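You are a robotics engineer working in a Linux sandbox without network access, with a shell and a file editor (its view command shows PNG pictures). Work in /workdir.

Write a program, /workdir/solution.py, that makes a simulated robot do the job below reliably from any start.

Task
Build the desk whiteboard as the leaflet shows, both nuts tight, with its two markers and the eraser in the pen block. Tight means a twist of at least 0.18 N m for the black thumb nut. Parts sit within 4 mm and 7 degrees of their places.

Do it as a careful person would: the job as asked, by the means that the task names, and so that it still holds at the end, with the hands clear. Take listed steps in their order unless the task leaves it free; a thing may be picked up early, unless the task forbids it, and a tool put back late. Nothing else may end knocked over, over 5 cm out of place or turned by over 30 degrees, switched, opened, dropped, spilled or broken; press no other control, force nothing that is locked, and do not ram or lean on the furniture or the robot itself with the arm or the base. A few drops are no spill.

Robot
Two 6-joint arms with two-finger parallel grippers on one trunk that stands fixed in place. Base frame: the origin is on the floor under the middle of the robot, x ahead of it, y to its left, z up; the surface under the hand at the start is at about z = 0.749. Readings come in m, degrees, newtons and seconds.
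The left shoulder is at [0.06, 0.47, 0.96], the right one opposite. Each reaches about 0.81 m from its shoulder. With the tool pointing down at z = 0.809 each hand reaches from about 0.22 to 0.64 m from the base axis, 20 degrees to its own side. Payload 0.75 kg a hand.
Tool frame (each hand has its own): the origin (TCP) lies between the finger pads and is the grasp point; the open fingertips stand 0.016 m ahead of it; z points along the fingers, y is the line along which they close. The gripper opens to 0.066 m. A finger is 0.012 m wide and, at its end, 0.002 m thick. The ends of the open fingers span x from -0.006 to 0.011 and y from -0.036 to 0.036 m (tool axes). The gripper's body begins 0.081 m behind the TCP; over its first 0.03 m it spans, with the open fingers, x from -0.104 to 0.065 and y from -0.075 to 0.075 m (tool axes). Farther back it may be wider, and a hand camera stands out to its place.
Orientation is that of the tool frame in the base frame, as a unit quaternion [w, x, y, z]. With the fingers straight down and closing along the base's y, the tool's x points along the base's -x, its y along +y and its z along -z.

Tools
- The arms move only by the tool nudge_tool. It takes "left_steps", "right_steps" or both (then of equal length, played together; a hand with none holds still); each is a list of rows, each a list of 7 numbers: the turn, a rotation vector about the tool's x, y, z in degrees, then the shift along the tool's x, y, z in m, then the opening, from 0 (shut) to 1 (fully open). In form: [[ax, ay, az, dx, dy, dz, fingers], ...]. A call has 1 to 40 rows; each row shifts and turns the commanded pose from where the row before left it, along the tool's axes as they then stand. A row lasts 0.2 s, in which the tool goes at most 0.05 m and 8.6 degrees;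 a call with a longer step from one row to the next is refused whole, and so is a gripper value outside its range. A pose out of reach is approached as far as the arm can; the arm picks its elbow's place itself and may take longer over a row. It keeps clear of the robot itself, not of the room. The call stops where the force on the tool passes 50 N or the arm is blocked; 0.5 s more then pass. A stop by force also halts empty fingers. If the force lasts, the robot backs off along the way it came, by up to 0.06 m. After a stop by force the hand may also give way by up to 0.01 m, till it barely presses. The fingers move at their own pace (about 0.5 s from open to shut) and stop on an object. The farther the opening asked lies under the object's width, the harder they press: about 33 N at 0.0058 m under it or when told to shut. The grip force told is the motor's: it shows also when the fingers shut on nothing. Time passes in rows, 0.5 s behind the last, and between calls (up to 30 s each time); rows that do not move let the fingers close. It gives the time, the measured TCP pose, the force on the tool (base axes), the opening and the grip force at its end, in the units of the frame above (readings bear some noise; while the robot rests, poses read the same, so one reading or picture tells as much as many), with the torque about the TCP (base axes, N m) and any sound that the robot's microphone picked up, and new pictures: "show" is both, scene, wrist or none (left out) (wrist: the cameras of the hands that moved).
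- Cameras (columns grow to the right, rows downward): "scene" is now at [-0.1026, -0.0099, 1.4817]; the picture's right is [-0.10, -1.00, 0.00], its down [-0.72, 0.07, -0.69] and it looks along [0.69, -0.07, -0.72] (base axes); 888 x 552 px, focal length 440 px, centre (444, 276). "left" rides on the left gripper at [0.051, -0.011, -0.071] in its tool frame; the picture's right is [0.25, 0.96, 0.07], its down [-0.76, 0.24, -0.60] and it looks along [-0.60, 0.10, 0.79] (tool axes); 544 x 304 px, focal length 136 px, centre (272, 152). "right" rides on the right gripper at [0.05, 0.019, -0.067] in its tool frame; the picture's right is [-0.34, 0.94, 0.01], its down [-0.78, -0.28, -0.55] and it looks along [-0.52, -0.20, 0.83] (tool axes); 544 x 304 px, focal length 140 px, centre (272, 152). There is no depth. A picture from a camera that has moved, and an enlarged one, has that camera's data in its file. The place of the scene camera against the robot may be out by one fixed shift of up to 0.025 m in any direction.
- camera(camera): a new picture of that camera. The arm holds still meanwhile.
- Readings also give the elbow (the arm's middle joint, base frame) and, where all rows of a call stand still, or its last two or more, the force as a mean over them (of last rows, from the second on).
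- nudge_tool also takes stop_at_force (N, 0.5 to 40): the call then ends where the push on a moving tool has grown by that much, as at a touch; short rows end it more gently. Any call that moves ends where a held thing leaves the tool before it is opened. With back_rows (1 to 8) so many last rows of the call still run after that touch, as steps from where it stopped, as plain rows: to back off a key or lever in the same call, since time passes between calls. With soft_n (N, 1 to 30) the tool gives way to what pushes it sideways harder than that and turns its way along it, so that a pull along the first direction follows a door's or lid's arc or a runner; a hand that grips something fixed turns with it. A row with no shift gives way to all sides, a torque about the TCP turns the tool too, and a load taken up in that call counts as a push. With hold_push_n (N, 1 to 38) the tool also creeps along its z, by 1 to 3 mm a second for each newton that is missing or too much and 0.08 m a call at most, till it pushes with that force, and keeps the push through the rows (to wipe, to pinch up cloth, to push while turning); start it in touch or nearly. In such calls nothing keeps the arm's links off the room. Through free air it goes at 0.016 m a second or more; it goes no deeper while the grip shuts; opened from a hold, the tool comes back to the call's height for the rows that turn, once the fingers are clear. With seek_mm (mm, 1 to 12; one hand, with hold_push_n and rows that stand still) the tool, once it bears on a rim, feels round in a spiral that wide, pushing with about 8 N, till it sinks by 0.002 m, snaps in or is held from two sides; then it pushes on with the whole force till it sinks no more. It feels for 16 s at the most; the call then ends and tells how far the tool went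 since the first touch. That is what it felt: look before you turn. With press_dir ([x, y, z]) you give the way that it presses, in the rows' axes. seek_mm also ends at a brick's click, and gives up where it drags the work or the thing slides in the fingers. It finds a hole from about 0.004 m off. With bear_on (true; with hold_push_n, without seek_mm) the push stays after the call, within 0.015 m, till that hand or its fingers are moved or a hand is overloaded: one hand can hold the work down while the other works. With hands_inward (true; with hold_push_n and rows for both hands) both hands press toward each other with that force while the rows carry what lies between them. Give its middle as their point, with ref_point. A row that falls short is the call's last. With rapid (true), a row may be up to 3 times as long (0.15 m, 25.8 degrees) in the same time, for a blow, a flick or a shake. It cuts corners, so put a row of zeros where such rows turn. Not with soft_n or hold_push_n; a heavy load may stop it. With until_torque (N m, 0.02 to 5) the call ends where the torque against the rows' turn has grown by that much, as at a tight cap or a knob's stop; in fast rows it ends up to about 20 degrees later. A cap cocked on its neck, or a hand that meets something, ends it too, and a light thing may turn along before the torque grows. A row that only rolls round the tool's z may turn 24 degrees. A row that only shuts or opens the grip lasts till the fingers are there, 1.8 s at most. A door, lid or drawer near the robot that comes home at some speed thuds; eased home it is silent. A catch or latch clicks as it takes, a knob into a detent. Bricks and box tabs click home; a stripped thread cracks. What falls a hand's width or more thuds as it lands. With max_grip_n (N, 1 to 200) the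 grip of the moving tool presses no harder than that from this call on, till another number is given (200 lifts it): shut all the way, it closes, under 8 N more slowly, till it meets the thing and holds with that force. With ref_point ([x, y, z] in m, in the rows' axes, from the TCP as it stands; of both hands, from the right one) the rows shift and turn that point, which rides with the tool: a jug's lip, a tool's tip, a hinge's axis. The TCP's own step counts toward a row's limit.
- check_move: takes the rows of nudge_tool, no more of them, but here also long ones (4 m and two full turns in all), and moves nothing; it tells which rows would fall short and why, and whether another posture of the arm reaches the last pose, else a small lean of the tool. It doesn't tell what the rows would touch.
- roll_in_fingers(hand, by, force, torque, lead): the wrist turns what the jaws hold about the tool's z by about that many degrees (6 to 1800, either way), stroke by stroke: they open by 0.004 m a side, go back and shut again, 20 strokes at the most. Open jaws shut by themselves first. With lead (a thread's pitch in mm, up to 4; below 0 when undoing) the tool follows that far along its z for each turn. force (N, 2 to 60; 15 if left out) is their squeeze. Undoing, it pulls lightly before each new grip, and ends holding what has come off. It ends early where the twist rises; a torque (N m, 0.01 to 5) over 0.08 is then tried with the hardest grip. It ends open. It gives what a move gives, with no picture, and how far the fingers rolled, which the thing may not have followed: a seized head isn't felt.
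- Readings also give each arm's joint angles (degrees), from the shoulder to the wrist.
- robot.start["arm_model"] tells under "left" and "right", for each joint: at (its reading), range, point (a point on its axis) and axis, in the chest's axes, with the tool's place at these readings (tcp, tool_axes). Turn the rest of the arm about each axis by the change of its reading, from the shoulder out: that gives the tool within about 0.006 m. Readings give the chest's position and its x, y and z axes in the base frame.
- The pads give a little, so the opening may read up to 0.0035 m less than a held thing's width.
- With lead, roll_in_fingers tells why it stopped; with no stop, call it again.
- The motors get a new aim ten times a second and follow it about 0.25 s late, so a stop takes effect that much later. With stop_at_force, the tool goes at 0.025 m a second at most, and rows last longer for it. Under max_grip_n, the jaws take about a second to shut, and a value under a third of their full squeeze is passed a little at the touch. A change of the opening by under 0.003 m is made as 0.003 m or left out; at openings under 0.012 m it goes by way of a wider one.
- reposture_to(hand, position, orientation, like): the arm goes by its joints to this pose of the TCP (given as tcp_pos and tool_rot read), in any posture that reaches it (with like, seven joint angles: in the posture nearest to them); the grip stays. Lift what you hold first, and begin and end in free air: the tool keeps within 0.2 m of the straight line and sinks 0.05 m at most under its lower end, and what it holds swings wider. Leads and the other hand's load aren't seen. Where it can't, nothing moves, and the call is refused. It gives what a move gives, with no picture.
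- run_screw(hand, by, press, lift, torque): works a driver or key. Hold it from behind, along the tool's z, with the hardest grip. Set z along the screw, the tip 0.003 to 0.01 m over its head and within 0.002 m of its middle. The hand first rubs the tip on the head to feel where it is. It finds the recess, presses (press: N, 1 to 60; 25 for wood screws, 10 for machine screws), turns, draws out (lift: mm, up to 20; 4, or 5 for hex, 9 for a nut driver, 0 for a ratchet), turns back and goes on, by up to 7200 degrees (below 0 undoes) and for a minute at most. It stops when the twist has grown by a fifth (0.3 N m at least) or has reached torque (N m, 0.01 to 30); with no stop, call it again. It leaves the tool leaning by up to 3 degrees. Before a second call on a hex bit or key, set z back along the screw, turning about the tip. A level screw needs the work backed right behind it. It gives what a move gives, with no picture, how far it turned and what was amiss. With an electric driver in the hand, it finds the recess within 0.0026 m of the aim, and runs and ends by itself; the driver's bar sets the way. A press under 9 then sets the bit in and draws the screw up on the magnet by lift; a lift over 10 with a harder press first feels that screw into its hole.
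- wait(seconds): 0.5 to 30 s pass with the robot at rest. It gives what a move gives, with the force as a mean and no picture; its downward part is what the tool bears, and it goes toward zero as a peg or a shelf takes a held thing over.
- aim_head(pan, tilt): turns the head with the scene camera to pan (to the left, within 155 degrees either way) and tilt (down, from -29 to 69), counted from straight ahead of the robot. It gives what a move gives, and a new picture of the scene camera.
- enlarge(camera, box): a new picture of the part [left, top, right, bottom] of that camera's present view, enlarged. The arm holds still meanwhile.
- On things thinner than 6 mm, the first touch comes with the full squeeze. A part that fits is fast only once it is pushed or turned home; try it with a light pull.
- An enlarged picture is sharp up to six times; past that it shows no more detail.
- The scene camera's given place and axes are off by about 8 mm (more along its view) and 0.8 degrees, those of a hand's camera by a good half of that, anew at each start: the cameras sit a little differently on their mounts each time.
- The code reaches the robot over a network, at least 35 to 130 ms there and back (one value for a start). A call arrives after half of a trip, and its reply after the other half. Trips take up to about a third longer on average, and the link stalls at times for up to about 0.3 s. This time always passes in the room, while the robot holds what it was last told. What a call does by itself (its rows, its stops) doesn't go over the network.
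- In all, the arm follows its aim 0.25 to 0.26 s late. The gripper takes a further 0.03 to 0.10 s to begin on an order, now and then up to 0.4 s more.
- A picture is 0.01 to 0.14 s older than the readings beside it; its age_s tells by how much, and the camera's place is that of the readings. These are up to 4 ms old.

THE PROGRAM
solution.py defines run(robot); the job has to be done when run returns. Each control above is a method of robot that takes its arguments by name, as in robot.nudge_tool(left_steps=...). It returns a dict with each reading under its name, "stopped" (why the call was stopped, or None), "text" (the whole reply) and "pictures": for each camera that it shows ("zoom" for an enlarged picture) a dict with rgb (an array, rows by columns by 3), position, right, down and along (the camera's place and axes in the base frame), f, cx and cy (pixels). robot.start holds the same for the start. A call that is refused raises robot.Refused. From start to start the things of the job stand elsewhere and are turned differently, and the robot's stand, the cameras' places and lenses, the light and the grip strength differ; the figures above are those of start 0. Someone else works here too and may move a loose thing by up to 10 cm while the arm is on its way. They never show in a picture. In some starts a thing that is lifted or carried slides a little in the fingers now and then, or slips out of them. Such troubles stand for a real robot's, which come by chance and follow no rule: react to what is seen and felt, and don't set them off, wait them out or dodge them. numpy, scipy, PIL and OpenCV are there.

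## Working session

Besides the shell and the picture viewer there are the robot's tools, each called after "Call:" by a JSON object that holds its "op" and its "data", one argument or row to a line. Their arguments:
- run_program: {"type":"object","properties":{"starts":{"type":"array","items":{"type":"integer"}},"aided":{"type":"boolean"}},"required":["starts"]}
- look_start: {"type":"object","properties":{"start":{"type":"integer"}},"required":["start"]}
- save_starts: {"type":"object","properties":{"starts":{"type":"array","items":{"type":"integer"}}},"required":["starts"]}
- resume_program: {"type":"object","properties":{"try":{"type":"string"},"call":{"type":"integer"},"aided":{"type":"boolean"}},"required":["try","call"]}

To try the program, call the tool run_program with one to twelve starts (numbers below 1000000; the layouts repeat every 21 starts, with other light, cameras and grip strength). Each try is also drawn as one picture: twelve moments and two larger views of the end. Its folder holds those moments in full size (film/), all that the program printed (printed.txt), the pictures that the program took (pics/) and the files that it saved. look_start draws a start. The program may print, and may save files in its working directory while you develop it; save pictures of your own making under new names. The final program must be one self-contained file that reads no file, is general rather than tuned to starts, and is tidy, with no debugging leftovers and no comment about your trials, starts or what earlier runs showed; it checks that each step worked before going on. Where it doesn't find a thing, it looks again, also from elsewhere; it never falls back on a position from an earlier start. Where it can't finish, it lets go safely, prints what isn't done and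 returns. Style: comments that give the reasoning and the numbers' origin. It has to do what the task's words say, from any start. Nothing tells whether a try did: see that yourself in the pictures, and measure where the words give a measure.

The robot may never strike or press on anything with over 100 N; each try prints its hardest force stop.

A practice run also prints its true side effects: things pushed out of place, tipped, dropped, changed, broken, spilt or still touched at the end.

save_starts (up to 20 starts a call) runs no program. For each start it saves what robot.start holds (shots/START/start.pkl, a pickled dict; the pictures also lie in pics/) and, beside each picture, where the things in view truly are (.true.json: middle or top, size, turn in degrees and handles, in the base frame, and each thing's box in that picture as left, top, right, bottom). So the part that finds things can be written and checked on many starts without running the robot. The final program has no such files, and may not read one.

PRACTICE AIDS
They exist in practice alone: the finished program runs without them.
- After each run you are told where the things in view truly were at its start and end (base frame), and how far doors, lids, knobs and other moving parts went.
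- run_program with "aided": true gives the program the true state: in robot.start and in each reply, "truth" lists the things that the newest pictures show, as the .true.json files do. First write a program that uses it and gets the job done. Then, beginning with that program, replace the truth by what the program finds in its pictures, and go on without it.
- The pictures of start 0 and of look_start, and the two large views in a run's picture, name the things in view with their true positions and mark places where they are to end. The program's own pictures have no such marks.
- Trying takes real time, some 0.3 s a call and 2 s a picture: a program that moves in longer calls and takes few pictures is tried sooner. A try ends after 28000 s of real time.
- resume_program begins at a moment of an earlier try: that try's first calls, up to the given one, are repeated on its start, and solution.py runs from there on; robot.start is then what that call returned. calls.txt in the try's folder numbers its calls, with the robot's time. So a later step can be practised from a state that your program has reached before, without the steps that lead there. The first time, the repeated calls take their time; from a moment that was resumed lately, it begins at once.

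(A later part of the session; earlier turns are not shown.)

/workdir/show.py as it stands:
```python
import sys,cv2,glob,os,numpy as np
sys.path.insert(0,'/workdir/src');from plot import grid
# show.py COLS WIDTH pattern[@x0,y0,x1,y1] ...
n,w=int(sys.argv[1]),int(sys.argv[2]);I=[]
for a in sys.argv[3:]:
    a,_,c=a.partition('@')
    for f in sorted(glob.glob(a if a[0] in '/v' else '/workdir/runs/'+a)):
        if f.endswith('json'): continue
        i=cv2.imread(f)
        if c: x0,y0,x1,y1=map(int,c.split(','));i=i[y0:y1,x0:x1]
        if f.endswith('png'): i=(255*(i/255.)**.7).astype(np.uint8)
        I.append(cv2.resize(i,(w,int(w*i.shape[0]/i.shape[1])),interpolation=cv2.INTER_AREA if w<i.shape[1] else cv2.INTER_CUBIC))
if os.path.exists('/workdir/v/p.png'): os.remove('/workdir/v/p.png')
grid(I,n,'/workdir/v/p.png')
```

Call:
{"op": "run_program", "data": {
  "starts": [118,95,96,91,86,106,122,111]
}}

```text
start 118: the program ran to its end; ended at 2062 s after 1421 calls; force stops 0; side effects: none; picture: runs/035_start118/film.png
truly, at the start (base frame, m): grooved post middle [0.534, 0.303, 0.874], turned -170.0 degrees; grooved post middle [0.455, 0.294, 0.874], turned -79.0 degrees; cross rail middle [0.441, 0.25, 0.779], turned -3.0 degrees; cork strip middle [0.508, -0.318, 0.783], turned -173.0 degrees; cross rail middle [0.439, 0.195, 0.783], turned 173.0 degrees; white panel middle [0.515, -0.382, 0.818], turned -173.0 degrees; top bar middle [0.451, 0.118, 0.782], turned -171.0 degrees; yellow sign middle [0.33, -0.174, 0.772], turned -144.0 degrees; pen block middle [0.359, -0.025, 0.78], turned -100.0 degrees; slim blue marker middle [0.312, 0.277, 0.825], turned 73.0 degrees; slim red marker middle [0.376, 0.284, 0.825],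 turned 128.0 degrees; green eraser middle [0.466, -0.243, 0.782], turned -160.0 degrees; black thumb nut middle [0.64, -0.201, 0.773], turned 76.0 degrees; framing board middle [0.476, -0.053, 0.775], turned -83.0 degrees; memo board foot middle [0.535, -0.046, 0.787], turned -83.0 degrees; whiteboard leaflet middle [0.74, 0.088, 0.89], turned -85.0 degrees
truly, at the end (base frame, m): grooved post middle [0.586, -0.159, 0.89], turned -85.0 degrees; grooved post middle [0.556, 0.077, 0.89], turned 95.0 degrees; cross rail middle [0.571, -0.041, 0.863], turned 97.0 degrees; cork strip middle [0.571, -0.041, 0.839], turned -83.0 degrees; cross rail middle [0.571, -0.042, 0.814], turned -83.0 degrees; white panel middle [0.571, -0.041, 0.922], turned 97.0 degrees; top bar middle [0.571, -0.04, 0.98], turned 97.0 degrees; yellow sign middle [0.57, -0.041, 0.994], turned 98.0 degrees; pen block middle [0.502, -0.05, 0.795], turned -83.0 degrees; slim blue marker middle [0.495, 0.005, 0.841], turned 10.0 degrees; slim red marker middle [0.5, -0.034, 0.841], turned -107.0 degrees; green eraser middle [0.506, -0.09, 0.813], turned 97.0 degrees; black thumb nut middle [0.556, 0.08, 0.993], turned 57.0 degrees; black thumb nut middle [0.586, -0.162, 0.993], turned -62.0 degrees; plus key middle [0.505, 0.711, 0.773], slid to -0.0 (shut 0.0, open 0.002); equals key middle [0.485, 0.731, 0.773], slid to -0.0 (shut 0.0, open 0.002)
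truly, parts that move: plus key slides from 0 (shut) to 2 (open) mm: -0 at the start, -0 to -0 on the way, -0 at the end; equals key slides from 0 (shut) to 2 (open) mm: -0 at the start, -0 to -0 on the way, -0 at the end; zero key slides from 0 (shut) to 2 (open) mm: -0 at the start, -0 to -0 on the way, -0 at the end; top desk drawer slides from 0 (shut) to 340 (open) mm: 61 at the start, 61 to 61 on the way, 61 at the end

start 95: the program ran to its end; ended at 2014 s after 1401 calls; force stops 0; side effects: none; picture: runs/035_start95/film.png
truly, at the start (base frame, m): grooved post middle [0.527, 0.322, 0.86], turned 6.0 degrees; grooved post middle [0.448, 0.316, 0.86], turned -176.0 degrees; cross rail middle [0.434, 0.271, 0.769], turned -176.0 degrees; cork strip middle [0.475, -0.296, 0.769], turned -176.0 degrees; cross rail middle [0.439, 0.217, 0.769], turned 1.0 degrees; white panel middle [0.48, -0.36, 0.804], turned 4.0 degrees; top bar middle [0.441, 0.144, 0.768], turned -176.0 degrees; yellow sign middle [0.379, 0.018, 0.77], turned 94.0 degrees; pen block middle [0.422, -0.053, 0.766], turned -86.0 degrees; slim blue marker middle [0.369, 0.31, 0.811], turned -12.0 degrees; slim red marker middle [0.305, 0.305, 0.811], turned 130.0 degrees; green eraser middle [0.335, -0.067, 0.768], turned -178.0 degrees; black thumb nut middle [0.338, -0.337, 0.76], turned -132.0 degrees; black thumb nut middle [0.638, -0.221, 0.753], turned 139.0 degrees; framing board middle [0.455, -0.03, 0.762], turned -86.0 degrees; memo board foot middle [0.514, -0.025, 0.773], turned -86.0 degrees
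truly, at the end (base frame, m): grooved post middle [0.54, 0.095, 0.876], turned 92.0 degrees; grooved post middle [0.557, -0.141, 0.876], turned -88.0 degrees; cross rail middle [0.548, -0.023, 0.849], turned -86.0 degrees; cork strip middle [0.548, -0.023, 0.825], turned -86.0 degrees; cross rail middle [0.548, -0.023, 0.801], turned 94.0 degrees; white panel middle [0.548, -0.022, 0.908], turned -86.0 degrees; top bar middle [0.549, -0.023, 0.966], turned 94.0 degrees; yellow sign middle [0.549, -0.022, 0.98], turned 94.0 degrees; pen block middle [0.479, -0.028, 0.782], turned -86.0 degrees; slim blue marker middle [0.475, 0.027, 0.827], turned 74.0 degrees; slim red marker middle [0.478, -0.012, 0.827], turned -112.0 degrees; green eraser middle [0.483, -0.067, 0.8], turned 94.0 degrees; black thumb nut middle [0.539, 0.098, 0.979], turned 139.0 degrees; black thumb nut middle [0.557, -0.144, 0.979], turned 38.0 degrees; plus key middle [0.457, 0.745, 0.759], slid to -0.0 (shut 0.0, open 0.002); minus key middle [0.481, 0.753, 0.759], slid to -0.0 (shut 0.0, open 0.002)
truly, parts that move: plus key slides from 0 (shut) to 2 (open) mm: -0 at the start, -0 to -0 on the way, -0 at the end; minus key slides from 0 (shut) to 2 (open) mm: -0 at the start, -0 to -0 on the way, -0 at the end

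start 96: the program ran to its end; ended at 2066 s after 1313 calls; force stops 0; side effects: mb block is still touched; picture: runs/035_start96/film.png
truly, at the start (base frame, m): grooved post middle [0.463, 0.276, 0.867], turned -83.0 degrees; grooved post middle [0.388, 0.268, 0.867], turned 4.0 degrees; cross rail middle [0.371, 0.23, 0.776], turned 179.0 degrees; cork strip middle [0.429, -0.317, 0.78], turned 6.0 degrees; cross rail middle [0.395, 0.164, 0.78], turned -169.0 degrees; white panel middle [0.435, -0.378, 0.813], turned 166.0 degrees; top bar middle [0.379, 0.128, 0.779], turned -167.0 degrees; yellow sign middle [0.327, -0.055, 0.781], turned 76.0 degrees; pen block middle [0.233, -0.021, 0.775], turned -94.0 degrees; slim blue marker middle [0.313, 0.261, 0.82], turned 6.0 degrees; slim red marker middle [0.252, 0.254, 0.82], turned 127.0 degrees; green eraser middle [0.406, -0.447, 0.775], turned 59.0 degrees; black thumb nut middle [0.364, -0.138, 0.771], turned -7.0 degrees; black thumb nut middle [0.383, -0.234, 0.771], turned 19.0 degrees; framing board middle [0.403, -0.063, 0.773], turned -84.0 degrees; memo board foot middle [0.459, -0.057, 0.784], turned -84.0 degrees
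truly, at the end (base frame, m): grooved post middle [0.505, -0.166, 0.882], turned -87.0 degrees; grooved post middle [0.483, 0.06, 0.882], turned 93.0 degrees; cross rail middle [0.494, -0.053, 0.81], turned 95.0 degrees; cork strip middle [0.494, -0.053, 0.833], turned -84.0 degrees; cross rail middle [0.494, -0.053, 0.856], turned 95.0 degrees; white panel middle [0.494, -0.053, 0.912], turned -85.0 degrees; top bar middle [0.494, -0.054, 0.968], turned 95.0 degrees; yellow sign middle [0.495, -0.054, 0.982], turned 95.0 degrees; pen block middle [0.193, -0.017, 0.768], turned -90.0 degrees; slim blue marker middle [0.313, 0.261, 0.82], turned 6.0 degrees; slim red marker middle [0.252, 0.254, 0.82], turned 127.0 degrees; green eraser middle [0.406, -0.448, 0.775], turned 59.0 degrees; black thumb nut middle [0.483, 0.062, 0.981], turned -113.0 degrees; black thumb nut middle [0.505, -0.169, 0.981], turned -179.0 degrees; plus key middle [0.463, 0.7, 0.771], slid to -0.0 (shut 0.0, open 0.002); small whiteboard middle [0.542, 0.494, 0.759], turned -81.0 degrees
truly, parts that move: plus key slides from 0 (shut) to 2 (open) mm: -0 at the start, -0 to -0 on the way, -0 at the end; equals key slides from 0 (shut) to 2 (open) mm: -0 at the start, -0 to -0 on the way, -0 at the end

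start 91: the program ran to its end; ended at 2273 s after 1700 calls; force stops 0; side effects: none; picture: runs/035_start91/film.png
truly, at the start (base frame, m): grooved post middle [0.581, 0.335, 0.853], turned 107.0 degrees; grooved post middle [0.508, 0.357, 0.853], turned -176.0 degrees; cross rail middle [0.492, 0.299, 0.765], turned -176.0 degrees; cork strip middle [0.532, -0.217, 0.766], turned -177.0 degrees; cross rail middle [0.485, 0.258, 0.765], turned -169.0 degrees; white panel middle [0.53, -0.296, 0.799], turned 23.0 degrees; top bar middle [0.492, 0.203, 0.764], turned -167.0 degrees; yellow sign middle [0.399, -0.147, 0.77], turned 94.0 degrees; pen block middle [0.381, 0.024, 0.762], turned 111.0 degrees; slim blue marker middle [0.432, 0.352, 0.806], turned 46.0 degrees; slim red marker middle [0.37, 0.348, 0.806], turned 144.0 degrees; green eraser middle [0.694, -0.182, 0.761], turned -40.0 degrees; black thumb nut middle [0.495, -0.183, 0.756], turned 102.0 degrees; black thumb nut middle [0.435, -0.139, 0.756], turned 177.0 degrees; framing board middle [0.51, 0.023, 0.758], turned -86.0 degrees; memo board foot middle [0.567, 0.026, 0.769], turned -86.0 degrees
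truly, at the end (base frame, m): grooved post middle [0.609, -0.086, 0.868], turned -86.0 degrees; grooved post middle [0.593, 0.143, 0.868], turned 93.0 degrees; cross rail middle [0.601, 0.028, 0.842], turned -86.0 degrees; cork strip middle [0.601, 0.029, 0.819], turned -86.0 degrees; cross rail middle [0.601, 0.029, 0.796], turned 94.0 degrees; white panel middle [0.601, 0.028, 0.899], turned 94.0 degrees; top bar middle [0.6, 0.029, 0.955], turned 94.0 degrees; yellow sign middle [0.432, 0.07, 0.766], turned 116.0 degrees; pen block middle [0.381, 0.024, 0.762], turned 111.0 degrees; slim blue marker middle [0.432, 0.352, 0.806], turned 46.0 degrees; slim red marker middle [0.37, 0.348, 0.806], turned 144.0 degrees; green eraser middle [0.695, -0.182, 0.761], turned -40.0 degrees; black thumb nut middle [0.495, -0.183, 0.756], turned 102.0 degrees; black thumb nut middle [0.435, -0.139, 0.756], turned 177.0 degrees

start 86: the program ran to its end; ended at 2300 s after 1478 calls; force stops 0; side effects: none; picture: runs/035_start86/film.png
truly, at the start (base frame, m): grooved post middle [0.506, 0.294, 0.86], turned -172.0 degrees; grooved post middle [0.45, 0.27, 0.86], turned 179.0 degrees; cross rail middle [0.433, 0.228, 0.772], turned -173.0 degrees; cork strip middle [0.448, -0.3, 0.772], turned -179.0 degrees; cross rail middle [0.437, 0.189, 0.772], turned 10.0 degrees; white panel middle [0.449, -0.362, 0.806], turned 160.0 degrees; top bar middle [0.447, 0.142, 0.771], turned -165.0 degrees; yellow sign middle [0.314, -0.16, 0.768], turned -2.0 degrees; pen block middle [0.315, 0.012, 0.769], turned -70.0 degrees; slim blue marker middle [0.315, 0.292, 0.813], turned 53.0 degrees; slim red marker middle [0.378, 0.293, 0.813], turned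 145.0 degrees; green eraser middle [0.366, -0.392, 0.771], turned -174.0 degrees; black thumb nut middle [0.382, -0.158, 0.763], turned 69.0 degrees; black thumb nut middle [0.511, -0.245, 0.763], turned -31.0 degrees; framing board middle [0.442, -0.041, 0.765], turned -89.0 degrees; memo board foot middle [0.5, -0.04, 0.776], turned -89.0 degrees
truly, at the end (base frame, m): grooved post middle [0.537, -0.154, 0.875], turned -91.0 degrees; grooved post middle [0.531, 0.077, 0.875], turned 89.0 degrees; cross rail middle [0.534, -0.039, 0.802], turned -89.0 degrees; cork strip middle [0.534, -0.039, 0.826], turned 92.0 degrees; cross rail middle [0.534, -0.039, 0.849], turned -88.0 degrees; white panel middle [0.534, -0.039, 0.906], turned -88.0 degrees; top bar middle [0.534, -0.038, 0.963], turned 91.0 degrees; yellow sign middle [0.534, -0.038, 0.976], turned -89.0 degrees; pen block middle [0.466, -0.04, 0.784], turned -89.0 degrees; slim blue marker middle [0.465, 0.013, 0.828], turned -19.0 degrees; slim red marker middle [0.466, -0.025, 0.828], turned 84.0 degrees; green eraser middle [0.468, -0.079, 0.801], turned -89.0 degrees; black thumb nut middle [0.531, 0.08, 0.976], turned 17.0 degrees; black thumb nut middle [0.537, -0.157, 0.976], turned -2.0 degrees; small whiteboard middle [0.595, 0.503, 0.751], turned -108.0 degrees; plus key middle [0.503, 0.762, 0.763], slid to -0.0 (shut 0.0, open 0.002)
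truly, parts that move: plus key slides from 0 (shut) to 2 (open) mm: -0 at the start, -0 to -0 on the way, -0 at the end; top desk drawer slides from 0 (shut) to 340 (open) mm: 0 at the start, 0 to 0 on the way, 0 at the end

start 106: the program ran to its end; ended at 1031 s after 797 calls; force stops 0; side effects: none; picture: runs/035_start106/film.png
truly, at the start (base frame, m): grooved post middle [0.583, 0.321, 0.854], turned 177.0 degrees; grooved post middle [0.533, 0.315, 0.854], turned 179.0 degrees; cross rail middle [0.525, 0.256, 0.767], turned 1.0 degrees; cork strip middle [0.502, -0.267, 0.768], turned 179.0 degrees; cross rail middle [0.524, 0.212, 0.767], turned -177.0 degrees; white panel middle [0.49, -0.328, 0.801], turned 17.0 degrees; top bar middle [0.518, 0.177, 0.766], turned -174.0 degrees; yellow sign middle [0.561, -0.397, 0.76], turned 22.0 degrees; pen block middle [0.403, 0.007, 0.765], turned 100.0 degrees; slim blue marker middle [0.397, 0.318, 0.808], turned -75.0 degrees; slim red marker middle [0.458, 0.316, 0.808], turned 166.0 degrees; green eraser middle [0.588, -0.216, 0.766], turned 119.0 degrees; black thumb nut middle [0.46, -0.072, 0.758], turned 75.0 degrees; black thumb nut middle [0.471, 0.034, 0.758], turned -40.0 degrees; framing board middle [0.508, -0.014, 0.76], turned -91.0 degrees; memo board foot middle [0.564, -0.015, 0.771], turned -91.0 degrees
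truly, at the end (base frame, m): grooved post middle [0.595, -0.128, 0.869], turned -91.0 degrees; grooved post middle [0.6, 0.097, 0.869], turned 89.0 degrees; cross rail middle [0.598, -0.015, 0.797], turned -91.0 degrees; cork strip middle [0.598, -0.015, 0.82], turned -91.0 degrees; cross rail middle [0.699, -0.004, 0.749], turned 99.0 degrees; white panel middle [0.49, -0.328, 0.801], turned 17.0 degrees; top bar middle [0.518, 0.177, 0.766], turned -174.0 degrees; yellow sign middle [0.561, -0.397, 0.76], turned 22.0 degrees; pen block middle [0.403, 0.007, 0.765], turned 100.0 degrees; slim blue marker middle [0.397, 0.318, 0.808], turned -75.0 degrees; slim red marker middle [0.458, 0.316, 0.808], turned 166.0 degrees; green eraser middle [0.588, -0.216, 0.766], turned 119.0 degrees; black thumb nut middle [0.46, -0.072, 0.758], turned 75.0 degrees; black thumb nut middle [0.471, 0.034, 0.758], turned -40.0 degrees
truly, parts that move: times key slides from 0 (shut) to 2 (open) mm: -0 at the start, -0 to -0 on the way, -0 at the end; minus key slides from 0 (shut) to 2 (open) mm: -0 at the start, -0 to -0 on the way, -0 at the end; divide key slides from 0 (shut) to 2 (open) mm: -0 at the start, -0 to -0 on the way, -0 at the end; top desk drawer slides from 0 (shut) to 340 (open) mm: 0 at the start, 0 to 0 on the way, 0 at the end

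start 122: the program ran to its end; ended at 2245 s after 1522 calls; force stops 0; side effects: none; picture: runs/035_start122/film.png
truly, at the start (base frame, m): grooved post middle [0.575, 0.244, 0.854], turned 180.0 degrees; grooved post middle [0.499, 0.244, 0.854], turned -1.0 degrees; cross rail middle [0.464, 0.177, 0.767], turned -4.0 degrees; cork strip middle [0.461, -0.336, 0.767], turned 166.0 degrees; cross rail middle [0.48, 0.141, 0.767], turned 180.0 degrees; white panel middle [0.48, -0.402, 0.8], turned 180.0 degrees; top bar middle [0.46, 0.079, 0.766], turned -176.0 degrees; yellow sign middle [0.45, -0.282, 0.768], turned 160.0 degrees; pen block middle [0.394, -0.049, 0.764], turned -91.0 degrees; slim blue marker middle [0.362, 0.244, 0.807], turned -11.0 degrees; slim red marker middle [0.424, 0.244, 0.807], turned -80.0 degrees; green eraser middle [0.619, -0.37, 0.766], turned 82.0 degrees; black thumb nut middle [0.638, -0.209, 0.753], turned -64.0 degrees; framing board middle [0.48, -0.086, 0.76], turned -90.0 degrees; memo board foot middle [0.537, -0.086, 0.771], turned -90.0 degrees
truly, at the end (base frame, m): grooved post middle [0.573, -0.199, 0.869], turned -92.0 degrees; grooved post middle [0.571, 0.027, 0.869], turned 88.0 degrees; cross rail middle [0.572, -0.086, 0.797], turned 90.0 degrees; cork strip middle [0.572, -0.086, 0.82], turned 91.0 degrees; cross rail middle [0.572, -0.086, 0.843], turned 90.0 degrees; white panel middle [0.572, -0.086, 0.899], turned -89.0 degrees; top bar middle [0.572, -0.086, 0.955], turned 91.0 degrees; yellow sign middle [0.572, -0.086, 0.968], turned -89.0 degrees; pen block middle [0.504, -0.087, 0.779], turned -90.0 degrees; slim blue marker middle [0.504, -0.034, 0.823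], turned -85.0 degrees; slim red marker middle [0.504, -0.072, 0.823], turned -157.0 degrees; green eraser middle [0.505, -0.124, 0.796], turned 90.0 degrees; black thumb nut middle [0.573, -0.202, 0.968], turned 30.0 degrees; black thumb nut middle [0.571, 0.03, 0.968], turned 156.0 degrees; plus key middle [0.545, 0.69, 0.758], slid to -0.0 (shut 0.0, open 0.002); minus key middle [0.57, 0.687, 0.758], slid to -0.0 (shut 0.0, open 0.002)
truly, parts that move: plus key slides from 0 (shut) to 2 (open) mm: -0 at the start, -0 to -0 on the way, -0 at the end; minus key slides from 0 (shut) to 2 (open) mm: -0 at the start, -0 to -0 on the way, -0 at the end; equals key slides from 0 (shut) to 2 (open) mm: -0 at the start, -0 to -0 on the way, -0 at the end; divide key slides from 0 (shut) to 2 (open) mm: -0 at the start, -0 to -0 on the way, -0 at the end; top desk drawer slides from 0 (shut) to 340 (open) mm: 42.6 at the start, 42.6 to 42.6 on the way, 42.6 at the end

start 111: the program ran to its end; ended at 2627 s after 1665 calls; force stops 0; side effects: none; picture: runs/035_start111/film.png
truly, at the start (base frame, m): grooved post middle [0.533, 0.448, 0.858], turned -171.0 degrees; grooved post middle [0.455, 0.441, 0.858], turned 91.0 degrees; cross rail middle [0.434, 0.386, 0.767], turned 7.0 degrees; cork strip middle [0.488, -0.17, 0.767], turned -175.0 degrees; cross rail middle [0.458, 0.325, 0.767], turned -170.0 degrees; white panel middle [0.494, -0.234, 0.802], turned -175.0 degrees; top bar middle [0.444, 0.286, 0.766], turned -173.0 degrees; yellow sign middle [0.644, -0.174, 0.756], turned -48.0 degrees; pen block middle [0.35, 0.129, 0.764], turned 89.0 degrees; slim blue marker middle [0.312, 0.428, 0.809], turned 120.0 degrees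; slim red marker middle [0.376, 0.434, 0.809], turned 161.0 degrees; green eraser middle [0.519, -0.107, 0.766], turned 46.0 degrees; black thumb nut middle [0.35, 0.0, 0.758], turned -67.0 degrees; black thumb nut middle [0.441, -0.011, 0.758], turned 53.0 degrees; framing board middle [0.465, 0.095, 0.76], turned -85.0 degrees; memo board foot middle [0.524, 0.1, 0.771], turned -85.0 degrees
truly, at the end (base frame, m): grooved post middle [0.569, -0.015, 0.874], turned -88.0 degrees; grooved post middle [0.548, 0.221, 0.874], turned 93.0 degrees; cross rail middle [0.559, 0.103, 0.798], turned 95.0 degrees; cork strip middle [0.559, 0.104, 0.822], turned -85.0 degrees; cross rail middle [0.559, 0.103, 0.847], turned -85.0 degrees; white panel middle [0.559, 0.104, 0.905], turned -85.0 degrees; top bar middle [0.559, 0.104, 0.964], turned 95.0 degrees; yellow sign middle [0.559, 0.104, 0.978], turned 96.0 degrees; pen block middle [0.489, 0.098, 0.78], turned -85.0 degrees; slim blue marker middle [0.484, 0.153, 0.825], turned 68.0 degrees; slim red marker middle [0.487, 0.113, 0.825], turned 130.0 degrees; green eraser middle [0.492, 0.059, 0.798], turned 95.0 degrees; black thumb nut middle [0.548, 0.224, 0.977], turned -135.0 degrees; black thumb nut middle [0.569, -0.018, 0.977], turned -36.0 degrees
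truly, parts that move: plus key slides from 0 (shut) to 2 (open) mm: -0 at the start, -0 to -0 on the way, -0 at the end; top desk drawer slides from 0 (shut) to 340 (open) mm: 60.4 at the start, 60.4 to 60.4 on the way, 60.4 at the end
```

```bash
cd /workdir; pkill -f mon.sh; cp -r src bak/src_run035; sort -k2 -n /tmp/mon.txt | head -2; sed -n '200p' /tmp/mon.txt; for s in 118 95 96 91 86 106 122 111; do echo "== $s $(tail -1 runs/035_start$s/out.txt)"; awk '/=====/{st=$6" "$7} /SETBACK|CRASH/{print st": "$0}' runs/035_start$s/out.txt | sed 's/ w[0-9]* c[0-9]*//; s/SETBACK //; s/ < <lambda.*//' | cut -c1-200; done
```

```text
19:32:39 1708 2.53 424 424 387 355 176 163 159 156 22 17 16 16 
19:32:49 1797 2.90 392 388 386 219 176 164 159 156 21 17 16 16 
20:02:54 2746 0.40 190 190 185 159 150 149 147 21 16 16 16 16 
== 118 [1419 t2062 w3598 c185] END
: [107 t168] the nut is not where it was seen inspect:1884 < clear_the_back:2818 < persist:2871
== 95 [1401 t2014 w3368 c172] END
== 96 [1313 t2066 w3310 c311] END
bar : [635 t809] the left arm was stopped: stopped in row 7 (left hand): the held thing left the tool; the commanded pose is now the measured one heed:1040 < send:1011 < follow:1060 < take:2396 < brin
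left nut: [978 t1326] the nut does not come tight tighten:2641 < step:2806
block : [1218 t1835] no grip on the block leads to its place take:2376 < bring:2646 < build_in:2780 < step:2799
block : [1235 t1870] no grip on the block leads to its place take:2376 < bring:2646 < build_in:2780 < step:2799
block : [1250 t1904] no grip on the block leads to its place take:2376 < bring:2646 < build_in:2780 < step:2799
block : [1265 t1937] no grip on the block leads to its place take:2376 < bring:2646 < build_in:2780 < step:2799
block : [1280 t1970] no grip on the block leads to its place take:2376 < bring:2646 < build_in:2780 < step:2799
block : [1295 t2005] no grip on the block leads to its place take:2376 < bring:2646 < build_in:2780 < step:2799
block : [1310 t2039] no grip on the block leads to its place take:2376 < bring:2646 < build_in:2780 < step:2799
== 91 [1700 t2272 w3029 c605] END
sign : [848 t1103] no grip on the sign leads to its place take:2376 < bring:2646 < build_in:2780 < step:2799
sign : [987 t1301] no grip on the sign leads to its place take:2376 < bring:2646 < build_in:2780 < step:2799
sign : [1131 t1489] no grip on the sign leads to its place take:2376 < bring:2646 < build_in:2780 < step:2799
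sign : [1276 t1693] no grip on the sign leads to its place take:2376 < bring:2646 < build_in:2780 < step:2799
sign : [1419 t1884] no grip on the sign leads to its place take:2376 < bring:2646 < build_in:2780 < step:2799
sign : [1560 t2077] no grip on the sign leads to its place take:2376 < bring:2646 < build_in:2780 < step:2799
sign : [1697 t2258] no grip on the sign leads to its place take:2376 < bring:2646 < build_in:2780 < step:2799
== 86 [1478 t2300 w3367 c177] END
left nut: [891 t1351] the fingers are off the nut stroke:2604 < tighten:2631 < step:2806
== 106 [797 t1031 w1366 c151] END
upper rail: [522 t688] the rail is not in its place step:2804
upper rail: [546 t705] the rail is not where it was seen inspect:1884 < fetch:2761 < step:2799
upper rail: [564 t724] the rail is not where it was seen inspect:1884 < fetch:2761 < step:2799
upper rail: [625 t813] the rail is not to be found fetch:2759 < step:2799
upper rail: [698 t905] the rail is not to be found fetch:2759 < step:2799
upper rail: [746 t966] the rail is not to be found fetch:2759 < step:2799
upper rail: [794 t1028] the rail is not to be found fetch:2759 < step:2799
== 122 [1520 t2245 w3524 c229] END
right nut: [1144 t1737] the nut does not come tight tighten:2641 < step:2806
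== 111 [1663 t2626 w4341 c206] END
eraser : [1367 t2262] the right hand is caught on something go:1388 < hand_over:2428 < bring:2655 < build_in:2780 < step:2799
```

```bash
cd /workdir && awk '/===== block/{p=1} p' runs/035_start96/out.txt | grep -v 'fit survey\|crept\| spot ' | sed 's/np.float64//g' | cut -c1-200 | head -40; ls runs/035_start96/fit | grep inspect_block | head -4; python3 show.py 2 750 '035_start96/fit/11[0-9]*inspect_block*' 
```

```text
[1176 t1757 w2832 c153] ===== block
[1182 t1757 w2836 c154]     foot [ 0.27  0.11 -0.03] [ 1.94  1.04 -0.53] 0.75
[1190 t1768 w2845 c155]   fit inspect block sup 0.84 463 [129, 36, 81, 80] least 0.724 hand 0.696 [-1.88 -0.3  -1.41 -0.95  0.5   0.81]
[1190 t1768 w2846 c156]   search block m 77.0 s 0.84 True lean [-237.   63.   11.] up [-0.18 -0.02  0.98]
[1190 t1768 w2848 c158]   search block m 29.6 s 0.81 True lean [-237.   63.   11.] up [ 0.18  0.02 -0.98]
[1190 t1768 w2849 c158]   fit inspect block sup 0.84 463 [129, 129, 35, 81, 80, 80, 81, 36, 129] least 0.724 hand 0.695 [-1.88 -0.3  -1.41 -0.96  0.51  0.81]
[1190 t1768 w2851 c161]   shove [(54.7), (54.8), (inf), (inf), (inf), (inf), (51.6), (51.4)] [-49.93   2.62   0.  ] [ 0.   -0.01 -1.  ]
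[1195 t1787 w2863 c161]     shoving err [ 1.61  1.02  0.21 -0.48  0.16  0.  ] F [-6. -8.  3.] M [-0.29  0.04  0.04] gap 2.9
[1196 t1790 w2868 c161]     shoving err [ 1.46  3.24  1.97 -0.09 -0.08 -0.16] F [ 6. 12. -5.] M [-0.23  0.18 -0.07] gap 2.9
[1197 t1792 w2871 c161]     shoving err [ 2.57  3.93  1.04 -0.08 -0.08 -0.03] F [ 0.  0. -9.] M [ 0.22 -0.22  0.09] gap 2.9
[1204 t1803 w2880 c161]   fit inspect block sup 0.24 247 [-51, -49, -38, -39] least 0.174 hand 0.298 [  -5.49   -1.74   26.49  -48.34 -170.45   -4.16]
[1204 t1803 w2882 c164]   search block m 12.7 s 0.37 False  [-247.  102.    9.] up [-0.99 -0.1   0.  ]
[1204 t1803 w2883 c165]   search block m 26.9 s 0.69 True  [-262.   67.    5.] up [ 0. -0.  1.]
[1204 t1803 w2884 c165]   fit inspect block sup 0.82 260 [-39, 65, 22, 41, 41] least 0.757 hand 0.709 [-17.46  -0.09  -5.55   0.33  11.23  12.69]
[1204 t1803 w2886 c167]   shove [(83.6), (83.7), (inf), (inf), (inf), (inf), (inf), (59.9)] [-49.84   3.98   0.  ] [-0.64  0.01 -0.77]
[1209 t1817 w2895 c167]     shoving err [0.83 1.43 2.05 0.02 0.06 0.09] F [-8. -9.  4.] M [-0.18  0.15  0.16] gap 3.8
[1210 t1820 w2898 c167]     shoving err [16.19  0.19  3.41  0.23 -0.83 -1.74] F [16. 11. -8.] M [-0.2   0.08  0.25] gap 3.0
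[1211 t1823 w2900 c167]     shoving err [ 0.61  2.73 -0.29 -0.09  0.2   0.08] F [-1.  1. -7.] M [ 0.18 -0.13 -0.18] gap 3.8
[1218 t1835 w2915 c168]   fit inspect block sup 0.29 135 [-24, -22, -16, -16] least 0.283 hand 0.291 [   1.4     2.09   22.81  -56.49 -170.13   -1.16]
[1218 t1835 w2916 c168]   search block m 0.0 s 0.00 False lean [-270.   72.    2.] up [-0.02  0.02 -1.  ]
[1218 t1835 w2916 c169]   search block m 17.1 s 0.72 True lean [-272.   71.   10.] up [-0.12 -0.03  0.99]
[1218 t1835 w2917 c169]   fit inspect block sup 0.87 79 [-14, 12, 8, 17, 18] least 0.791 hand 0.867 [  -6.9     1.13   25.61 -174.52   30.2    -8.06]
[1218 t1835 w2919 c171]   plan block direct inf take inf build [6.57 4.46] best inf
[1218 t1835 w2935 c187]   aside block inf None
[1218 t1835 w2935 c187]   plan block direct inf take inf build [6.57 4.46] best inf
Setback: no grip on the block leads to its place
[1218 t1835 w2935 c187] SETBACK no grip on the block leads to its place take:2376 < bring:2646 < build_in:2780 < step:2799 < <lambda>:2908 < persist:2871
[1229 t1863 w2968 c188]     foot [-0.03  0.03  0.03] [ 1.91  1.07 -0.5 ] 0.75
[1235 t1870 w2977 c188]   fit inspect block sup 0.81 84 [14, 15, 10, 19] least 0.603 hand 0.807 [  4.1   -0.66 -25.91 178.44  -2.46  21.88]
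[1235 t1870 w2977 c188]   search block m 0.0 s 0.00 False lean [-276.   70.    5.] up [-0.14 -0.02  0.99]
[1235 t1870 w2978 c189]   search block m 15.1 s 0.47 True lean [-274.   71.    7.] up [-0.13 -0.    0.99]
[1235 t1870 w2978 c189]   fit inspect block sup 0.81 87 [20, 19, 8, 14, 14] least 0.603 hand 0.805 [  4.62  -1.36 -25.23 178.27  -2.15  21.55]
[1235 t1870 w2981 c192]   plan block direct inf take inf build [6.57 4.46] best inf
[1235 t1870 w2996 c207]   aside block inf None
[1235 t1870 w2996 c207]   plan block direct inf take inf build [6.57 4.46] best inf
Setback: no grip on the block leads to its place
[1235 t1870 w2996 c207] SETBACK no grip on the block leads to its place take:2376 < bring:2646 < build_in:2780 < step:2799 < <lambda>:2908 < persist:2871
[1244 t1896 w3023 c208]     foot [ 0.01 -0.03 -0.03] [ 1.92  1.04 -0.53] 0.75
[1250 t1904 w3034 c208]   fit inspect block sup 0.74 91 [16, 10, 15, 14] least 0.506 hand 0.735 [ 0.96  0.34  0.7   0.    0.14 -0.2 ]
[1250 t1904 w3034 c208]   search block m 0.0 s 0.00 False lean [-274.   70.    7.] up [-0.13 -0.02  0.99]
1190_inspect_block.jpg
1204_inspect_block.jpg
1218_inspect_block.jpg
1235_inspect_block.jpg
```

```bash
cd /workdir && cat src/f_cell.py | grep -v '#DEV$' | sed -n '1,330p' | cut -c1-200
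```

```text
# ----------------------------------------------------------------------------
# The cell: arms, cameras and parts in one model. All that rests on the desk,
# and the scene camera too, is placed against the framing board (its frame is
# that of the foot at its place); the calibration says where that is for the arms.
# ----------------------------------------------------------------------------
class Calibration:
    """Board pose, scale and each arm's errors, from where the cameras saw themselves against the board."""

    # Per arm: the joints' zeros, the camera on its bracket and the shoulder's place.
    ARM = np.r_[np.array([1.2, 0.5, 0.4, 3, 1.5, 3]) * DEG, [4] * 3, [0.4 * DEG] * 3, [1.5] * 3]
    # Board place, yaw and scale come first; the task gives the desk's height to 1 cm.
    DOUBT = np.r_[300, 300, 10, 0.5, 0.05, ARM, ARM]
    UNMODELLED = spread(0.45, 0.13)

    def __init__(self, cell, told_eye):
        self.cell, self.told_eye, self.sights = cell, told_eye, []
        self.begin = np.r_[cell.board.T[:2, 3], 749 + BOARD, heading(cell.board.T), 0.97, np.zeros(30)]
        self.x = self.begin.copy()
        self.solve()

    def of_arm(self, x, arm):
        part = x[5:20] if arm.side > 0 else x[20:]
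        return part[:6], twisted(arm.mount, part[6:12]), shifted(arm.nominal, part[12:])

    def misses(self, x, sights):
        def in_room(T):
            return pose(x[:3], rz(x[3])) @ poses(T[..., :3, 3] * x[4], T[..., :3, :3])

        out = np.zeros((len(sights) + 1, 6))
        out[-1] = twist_between(in_room(self.unscaled(self.cell.eye.T)), self.told_eye)
        for arm in self.cell.arms:
            own = [k for k, sight in enumerate(sights) if sight[0] is arm]
            if own:
                zero, mount, base = self.of_arm(x, arm)
                seen = in_room(np.array([sights[k][2] for k in own])) @ inverse(mount)
                out[own] = twist_between(seen, forward(base, np.array([sights[k][1] for k in own]) + zero))
        return out

    def slopes(self, sights):
        here = self.misses(self.x, sights)
        steps = 1e-4 * self.DOUBT
        return here, np.stack([self.misses(self.x + step, sights) - here for step in np.diag(steps)], -1) / steps

    def unscaled(self, T):
        local = inverse(self.cell.board.T) @ T
        return pose(local[:3, 3] / self.cell.scale, local[:3, :3])

    def sight(self, arm, cov):
        return arm, arm.read, self.unscaled(arm.camera.T), np.linalg.inv(cov + self.UNMODELLED)

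    def solve(self):
        # The scene camera's told place: 8 mm and 0.8 degrees off, and shifted by up to 25 mm.
        weights = np.array([s[3] for s in self.sights] + [np.linalg.inv(spread(15, 0.8))])
        for n in range(7):
            miss, J = self.slopes(self.sights)
            # A picture that was matched wrongly must not count: weigh down what stays far off.
            size = np.einsum("ni,nij,nj->n", miss, weights, miss)
            W = weights / (1 + size / (20 * 10 ** max(0, 4 - n)))[:, None, None]
            self.cov = np.linalg.inv(np.einsum("nia,nib->ab", J, W @ J) + np.diag(self.DOUBT ** -2.0))
            self.x -= self.cov @ (np.einsum("nia,nij,nj->a", J, W, miss) + (self.x - self.begin) / self.DOUBT ** 2)
        self.cell.board.T = pose(self.x[:3], rz(self.x[3]))
        self.cell.rescale(self.x[4])
        for arm in self.cell.arms:
            arm.zero, arm.camera.local, arm.base = self.of_arm(self.x.copy(), arm)
            arm.root = arm.base
            arm.place_hand()

    def carry(self, shift):
        """The board has been pushed: against it, all that the cameras saw before has moved by this."""
        change = self.unscaled(shift @ self.cell.board.T)
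        self.sights = [(arm, q, change @ T, weight) for arm, q, T, weight in self.sights]
        self.solve()

    def doubt(self, arm):
        """Covariance of that hand's pose against the board."""
        J = self.slopes([self.sight(arm, 0)])[1][0]
        return J @ self.cov @ J.T + self.UNMODELLED


def sliding(mm, degrees):
    return spread([mm, mm, 0.02], [0.01, 0.01, degrees])


def leaning_down(most, count):
    """Random attitudes of a tool that points down to within so many degrees."""
    turns = RANDOM.uniform(-math.pi, math.pi, (2, count))
    return about(2, turns[0]) @ about(1, RANDOM.uniform(180 - most, 180, count) * DEG) @ about(2, turns[1])


def put_back(places):
    for body, local in places.items():
        body.local = local


def block_of(hulls):
    shape = Shape()
    shape.boxes = np.column_stack([hulls, np.zeros(len(hulls))])
    return shape.done()


class Cell:
    LINK_SHAPES = [block_of(hulls) for hulls in ARM_HULLS]
    DECK = Body("deck", block_of(TRUNK[:3]))

    def __init__(self, robot):
        self.robot, self.scale = robot, 0.97
        self.arms = [Arm(robot, "left"), Arm(robot, "right")]
        self.board = Part("framing board", board_shape, self.scale)
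        self.foot = Part("foot", foot_shape, self.scale, self.board)
        data = robot.start["pictures"]["scene"]
        self.eye = Camera("scene", data, camera_pose(data), self.board)
        self.parts, self.calibration = [], None

    def other(self, arm):
        return self.arms[arm is self.arms[0]]

    def things(self):
        return [self.foot, self.board] + [p for p in self.parts if p.found]

    def resting(self):
        return [b for b in self.things() if self.board in b.chain()]

    def landmarks(self):
        return [b for b in self.resting() if not b.sways]

    def rescale(self, scale):
        for body in self.parts + [self.eye]:
            if self.board in body.chain():
                body.local = pose(body.local[:3, 3] * scale / self.scale, body.local[:3, :3])
        for body in self.parts + [self.foot, self.board]:
            body.shape = made(body.recipe, scale)
        self.scale = scale

    def spot(self, x, y, z):
        return apply(self.board.T, self.scale * np.stack([x, y, z], -1))

    # Seeing.

    def occluders(self):
        robot = []
        for arm in self.arms:
            *frames, tool = links(arm.root, arm.q)
            robot += [Body("link", shape, T, margin=4) for shape, T in zip(self.LINK_SHAPES, frames)]
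            camera = np.r_[apply(arm.camera.local, -14 * EZ), 12, 12, 12]
            robot.append(Body("hand", block_of(np.vstack([fingers(arm.gap), PALM[:3], camera])), None, arm.hand, 0.5))
        return self.things() + robot + [self.DECK]

    def snap(self, camera, points=None, most=6.0, border=12):
        """A picture, enlarged at most so many times, that just takes in these points."""
        lens = camera.lens
        if points is not None:
            uv = np.clip(lens.project(np.reshape(points, (-1, 3)))[0], 0, lens.size)
            zoom = min(most, (lens.size / (np.ptp(uv, axis=0) + 2 * border)).min())
            if zoom > 1.15:
                half = lens.size / zoom / 2
                middle = np.clip((uv.min(0) + uv.max(0)) / 2, half, lens.size - half)
                reply = self.robot.enlarge(camera=camera.name, box=np.r_[middle - half, middle + half].tolist())
                return Picture(reply["pictures"]["zoom"], camera)
        return Picture(self.robot.camera(camera=camera.name)["pictures"][camera.name], camera)

    def read_arms(self):
        """Read both arms anew; tells how far a hand has moved since its last reading."""
        before, reply = [arm.hand.T for arm in self.arms], self.robot.wait(seconds=0.5)
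        for arm in self.arms:
            arm.note(reply)
        return max(norm((T - arm.hand.T)[:3, 3]) for T, arm in zip(before, self.arms))

    def still_pictures(self, views):
        # A joint that sticks may give way by millimetres seconds later; the pictures then don't belong together.
        for _ in range(3):
            pictures = [self.snap(*view) for view in views]
            if self.read_arms() < 0.5:
                break
        return pictures

    def sight(self, arm):
        """Find the hand against the things on the desk, and let the calibration learn from it."""
        doubt = 2 * self.calibration.doubt(arm) + spread(1, 0.3)
        pictures, things, others = [self.snap(arm.camera)], self.landmarks(), self.occluders()
        fit = Fit(pictures, things, others, {arm.hand: doubt}, tries=60 if doubt[0, 0] > 30 else 12, spacing=6)
        if fit.support()[1] > 60:
            points = np.vstack([p.points for p in fit.probes])
            nearest = np.argsort(np.linalg.norm(points - arm.camera.T[:3, 3], axis=1))[:len(points) // 2]
            pictures.append(self.snap(arm.camera, np.median(points[nearest], axis=0), 1.8))
            fit = Fit(pictures, things, others, {arm.hand: spread(2, 0.5)}, tries=4, spacing=7)
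            good = fit.support()[0] > 0.52
            if good:
                self.calibration.sights.append(self.calibration.sight(arm, 4 * fit.cov))
                self.calibration.solve()
                return True
        arm.place_hand()
        return False

    def follow_board(self, picture):
        """The board is heavier, but loose as well. The scene camera stays put, so it tells of a shift."""
        before, others = self.eye.T, self.occluders()
        still = Fit([picture], [self.board], others, {}, tries=1, spacing=6)
        moved = Fit([picture], [self.board], others, {self.eye: doubt_about(self.eye, self.board.T, sliding(8, 1.5))}, spacing=6)
        if moved.support()[0] > still.support()[0] + 0.06:
            self.calibration.carry(self.eye.T @ inverse(before))
        else:
            self.eye.T = before

    def survey(self, priors, views, mishap=None):
        """Measure the bodies in priors in new pictures, and the hands that see or hold them as well.

        mishap ({body: covariance}) is a rare, bigger move; it is believed where it fits clearly better."""
        pictures, others = self.still_pictures(views), self.occluders()
        involved = {node for body in [*priors, *(p.camera for p in pictures)] for node in body.chain()}
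        arms = [arm for arm in self.arms if arm.hand in involved]
        seen = [*priors, *(b for b in self.landmarks() if b not in priors)]
        priors = {**priors, **{arm.hand: arm.doubt + arm.play() for arm in arms}}
        before = {node: node.local for node in priors}
        fit = Fit(pictures, seen, others, priors, tries=10, spacing=7)
        if mishap:
            usual = {node: node.local for node in priors}
            put_back(before)
            rare = Fit(pictures, seen, others, {**priors, **mishap}, tries=24, spacing=7)
            if rare.merit() > fit.merit() + 5:
                fit = rare
            else:
                put_back(usual)
        for arm in arms:
            arm.trim()
        return fit

    # Moving.

    def obstacles(self, arm=None, without=()):
        """All that stands in an arm's way; with arm None, the other arm is left out."""
        sets = [placed(np.eye(4), TRUNK)]
        if self.board.found:
            sets += [boxes_of([b for b in self.resting() if b not in without]), placed(self.board.T, surroundings(self.scale))]
            sets += [placed(T, part.shape.hulls) for part in self.parts if part not in without for T in part.haunts]
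        else:
            sets.append(placed(np.eye(4), spans((200, 1200, -1200, 1200, 0, 1000))))      # no part stands higher
        if arm:
            other = self.other(arm)
            sets.append(arm_boxes(other.root, other.q, other.gap, other.load if other.load not in without else None, 4))
        return joined(sets)

    def go(self, arm, goal, margin=28.0, pace=0.85):
        """Free travel to a posture. Close to its ends the way may be as narrow as they are."""
        if arm.lost_track:
            arm.relax()
        elif arm.lag() > 10:
            arm.lost_track = True
            raise Setback(f"the {arm.name} hand is caught on something")
        arm.root, arm.way_out = arm.base, None
        arm.place_hand()
        start, fixed = arm.planned, self.obstacles(arm)
        gap = arm.gap if arm.load else max(arm.gap, arm.opening)

        def room(q):
            return clearance(arm_boxes(arm.root, q, gap, arm.load), fixed, margin + 1)

        ends = np.array([start, goal])
        narrow = np.minimum(room(ends) - 1.5, 0.4 * margin)
        least = min(0, slack(ends).min() - 1)

        def free(a, b):
            q = a + np.linspace(0, 1, int(np.abs(b - a) @ LEVER / 22) + 2)[:, None] * (b - a)
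            away = np.linalg.norm((q[:, None] - ends) * LEVER, axis=2)
            need = np.minimum(margin, (narrow + 0.15 * away).min(1))
            return (slack(q).min() >= least and (room(q[::4]) >= need[::4]).all() and (room(q) >= need).all()
                    and own_room(q, arm.load).min() > 0)

        def exits(q):
            T = forward(arm.root, q)
            return [backward(arm.root, up(back(T, a), b), np.sign(q[4])) for a, b in ((50, 0), (0, 70), (50, 90), (30, 200))]

        while not (corners := route(start, goal, free, exits)):
            margin, narrow = 0.65 * margin, np.minimum(narrow, 0.26 * margin)
            if margin < 10:
                raise Setback(f"the {arm.name} arm has no free way")
        arm.bias = arm.bias * math.exp(-norm((goal - start) * LEVER) / 400)
        arm.travel(corners, pace * (0.7 if arm.load else 1))
        arm.way_out = forward(arm.root, goal)
        if self.calibration:
            arm.doubt = 3 * self.calibration.doubt(arm) + spread(0.5, 0.1)

    def park(self, arm):
        # Out to its side, where it hides nothing from the scene camera and leaves the desk to the other arm.
        q = np.array([12 * arm.side, -20, 100, 0, 75, 0]) * DEG
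        if arm.flip < 0:
            q[3:5] = math.copysign(150 * DEG, arm.planned[3]), -q[4]
        q[5] = np.clip(arm.planned[5], -2.5, 2.5)
        if norm((q - arm.planned) * LEVER) > 60:
            self.go(arm, q)

    def viewpoints(self, arm, targets, distances, margin, count=400):
        """Random postures from which the hand's camera looks down on one of the targets."""
        target = np.reshape(targets, (-1, 3))[RANDOM.integers(np.size(targets) // 3, size=count)]
        R = leaning_down(85, count)
        # The fingers fill the bottom of the picture, so the target is put a little over its middle.
        sight = R @ arm.mount[:3, :3] @ unit(np.array([0, -0.3, 1]))
        T = poses(target - RANDOM.uniform(*distances, (count, 1)) * sight - R @ arm.mount[:3, 3], R)
        q = np.vstack([backward(arm.base, T[sight[:, 2] < -0.6], flip) for flip in SIDES])
        q = q[ease(q) > 5]
        q = q[own_room(q) > 5]
        return q[clearance(arm_boxes(arm.base, q, OPEN, arm.load), self.obstacles(arm), margin + 1) > margin]

    def tour(self, arm):
        """Look at the board from postures that differ widely, till the arm's errors are known."""
        targets = [self.spot(x, arm.side * y, 0) for x in (-110, -50, 10) for y in (-20, 80, 180, 260)]
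        been, good = [], sum(sight[0] is arm for sight in self.calibration.sights)
        for _ in range(18):
            margin = 35 + 45 / (1 + good) ** 2
            q = self.viewpoints(arm, targets, (170, 280), margin, 900)
            way = np.abs(q - arm.planned).max(1) + 0.5 * (q[:, 4] * arm.flip < 0)
            news = np.linalg.norm((q[:, None] - np.array(been)) * [2, 2, 1.5, 0.8, 1, 0.6], axis=2).min(1) if been else 0
            been.append(q[np.argmax(np.minimum(news, 2.2) - 0.5 * way)])
            self.go(arm, been[-1], margin - 5)
            good += self.sight(arm)
            if good >= 10:
                return self.park(arm)
        raise Setback(f"the {arm.name} hand's camera does not make out the board")
```

```bash
cd /workdir && python3 show.py 1 1100 '035_start96/fit/1190_inspect_block*'; sed -n '1,245p' src/d_kinematics.py | grep -v '#DEV$' | cut -c1-200 | awk '/^TRUNK|^PALM|^ARM_HULLS|def surroundings|def fingers|def ease|def slack|^LOW|^HIGH|^LIMITS/{p=1} /^def (links|forward|backward|clearance|route|placed|joined|own_room|arm_boxes|sight_lines|boxes_of|hand_boxes)/{p=0} p' | head -90
```

```text
LOW = np.array([-175, -104, 2, -175, -105, -175]) * DEG
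HIGH = np.array([175, 70, 178, 175, 126, 175]) * DEG
LEVER = np.array([700, 700, 500, 200, 260, 150.0])     # mm that the hand and its load move per radian


def about(axis, angles):
    c, s = np.cos(angles), np.sin(angles)
    R = np.zeros(c.shape + (3, 3))
    i, j = (axis + 1) % 3, (axis + 2) % 3
    R[..., axis, axis] = 1
    R[..., i, i] = R[..., j, j] = c
    R[..., j, i], R[..., i, j] = s, -s
    return R


def slack(q):
    """Degrees to spare before a joint's end, a straight elbow or a wrist over the waist."""
    spare = np.minimum(q - LOW, HIGH - q).min(-1) / DEG
    return np.minimum(spare, np.minimum((q[..., 2] - CRANK) / DEG - 10, (reach(q) - 90) / 5))


def ease(q):
    """The same, for postures to work in: there the wrist may not be straight either."""
    return np.minimum(slack(q), np.abs(q[..., 4]) / DEG - 8)


# ----------------------------------------------------------------------------
# Room. Everything is a set of boxes (middles, axes, half sizes).
# ----------------------------------------------------------------------------
def spans(*rows):
    """Boxes (middle, half sizes) from rows of x0, x1, y0, y1, z0, z1."""
    low, high = np.array(rows, float)[:, ::2], np.array(rows, float)[:, 1::2]
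    return np.hstack([(low + high) / 2, np.abs(high - low) / 2])


def grown(hulls, by):
    return hulls + np.array([0, 0, 0, by, by, by])


# The gripper, measured from pictures and checked against the figures of the task.
PALM = spans((-21, 21, -77, 77, -100, -73), (-37, 31, -30, 30, -140, -84), (-115, -37, -25, 25, -140, -94),
             (38, 68, -32, 32, -94, -62), (18, 42, -22, 22, -105, -78))
FINGER = np.array([(-6, 10, 0, 4.5, 8, 16), (-10, 12, 0.5, 10, -4, 8), (-16, 16, 2, 18.5, -22, -4),
                   (-20, 19, 4, 24, -36, -22), (-27, 27, 5, 27, -75, -36)])
PAD = np.array([2.5, 0, 12])       # the fingers taper: they pinch with this patch at their tips
ARM_HULLS = [spans((-35, 80, -40, 40, -20, 330)), spans((-35, 35, -40, 40, -30, 200)),
             spans((-32, 32, -60, 60, -100, 25)), spans((-32, 32, -32, 32, 0, 65))]
# The fingers recede behind their tips, but that hollow is no room: the tips sweep it on the way in and out.
SWEPT = np.vstack([FINGER[[0, 2, 3, 4]], (-10, 12, 0, 10, -75, 8)])
FINGERS = {side: spans(*SWEPT * (1, 1, side, side, 1, 1)) for side in SIDES}


def fingers(gap):
    return np.vstack([spans(*FINGER * (1, 1, side, side, 1, 1)) + [0, side * gap / 2, 0, 0, 0, 0] for side in SIDES])


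def surroundings(scale):
    """Keep-out boxes in the foot's frame: desk, leaning leaflet, desk things behind and left, cabinet."""
    return spans((-600, 900, -900, 1200, -200, -BOARD * scale), (135, 500, -150, 360, -10, 25),
                 (150, 500, -150, 360, 0, 70), (175, 500, -150, 360, 0, 140), (215, 500, -150, 360, 0, 280),
                 (260, 600, -900, 1200, 0, 170), (-300, 600, 440, 1200, -10, 30), (-250, 600, -1200, -510, -10, 130),
                 (470, 600, -1200, 1200, 0, 900))


# The robot's own deck, the turrets of the arms and the mast of the head (base frame).
TRUNK = spans((-300, 182, -650, 650, 740, 838), (-40, 150, 385, 555, 830, 990), (-40, 150, -555, -385, 830, 990),
              (-300, 0, -120, 120, 830, 1600))
```

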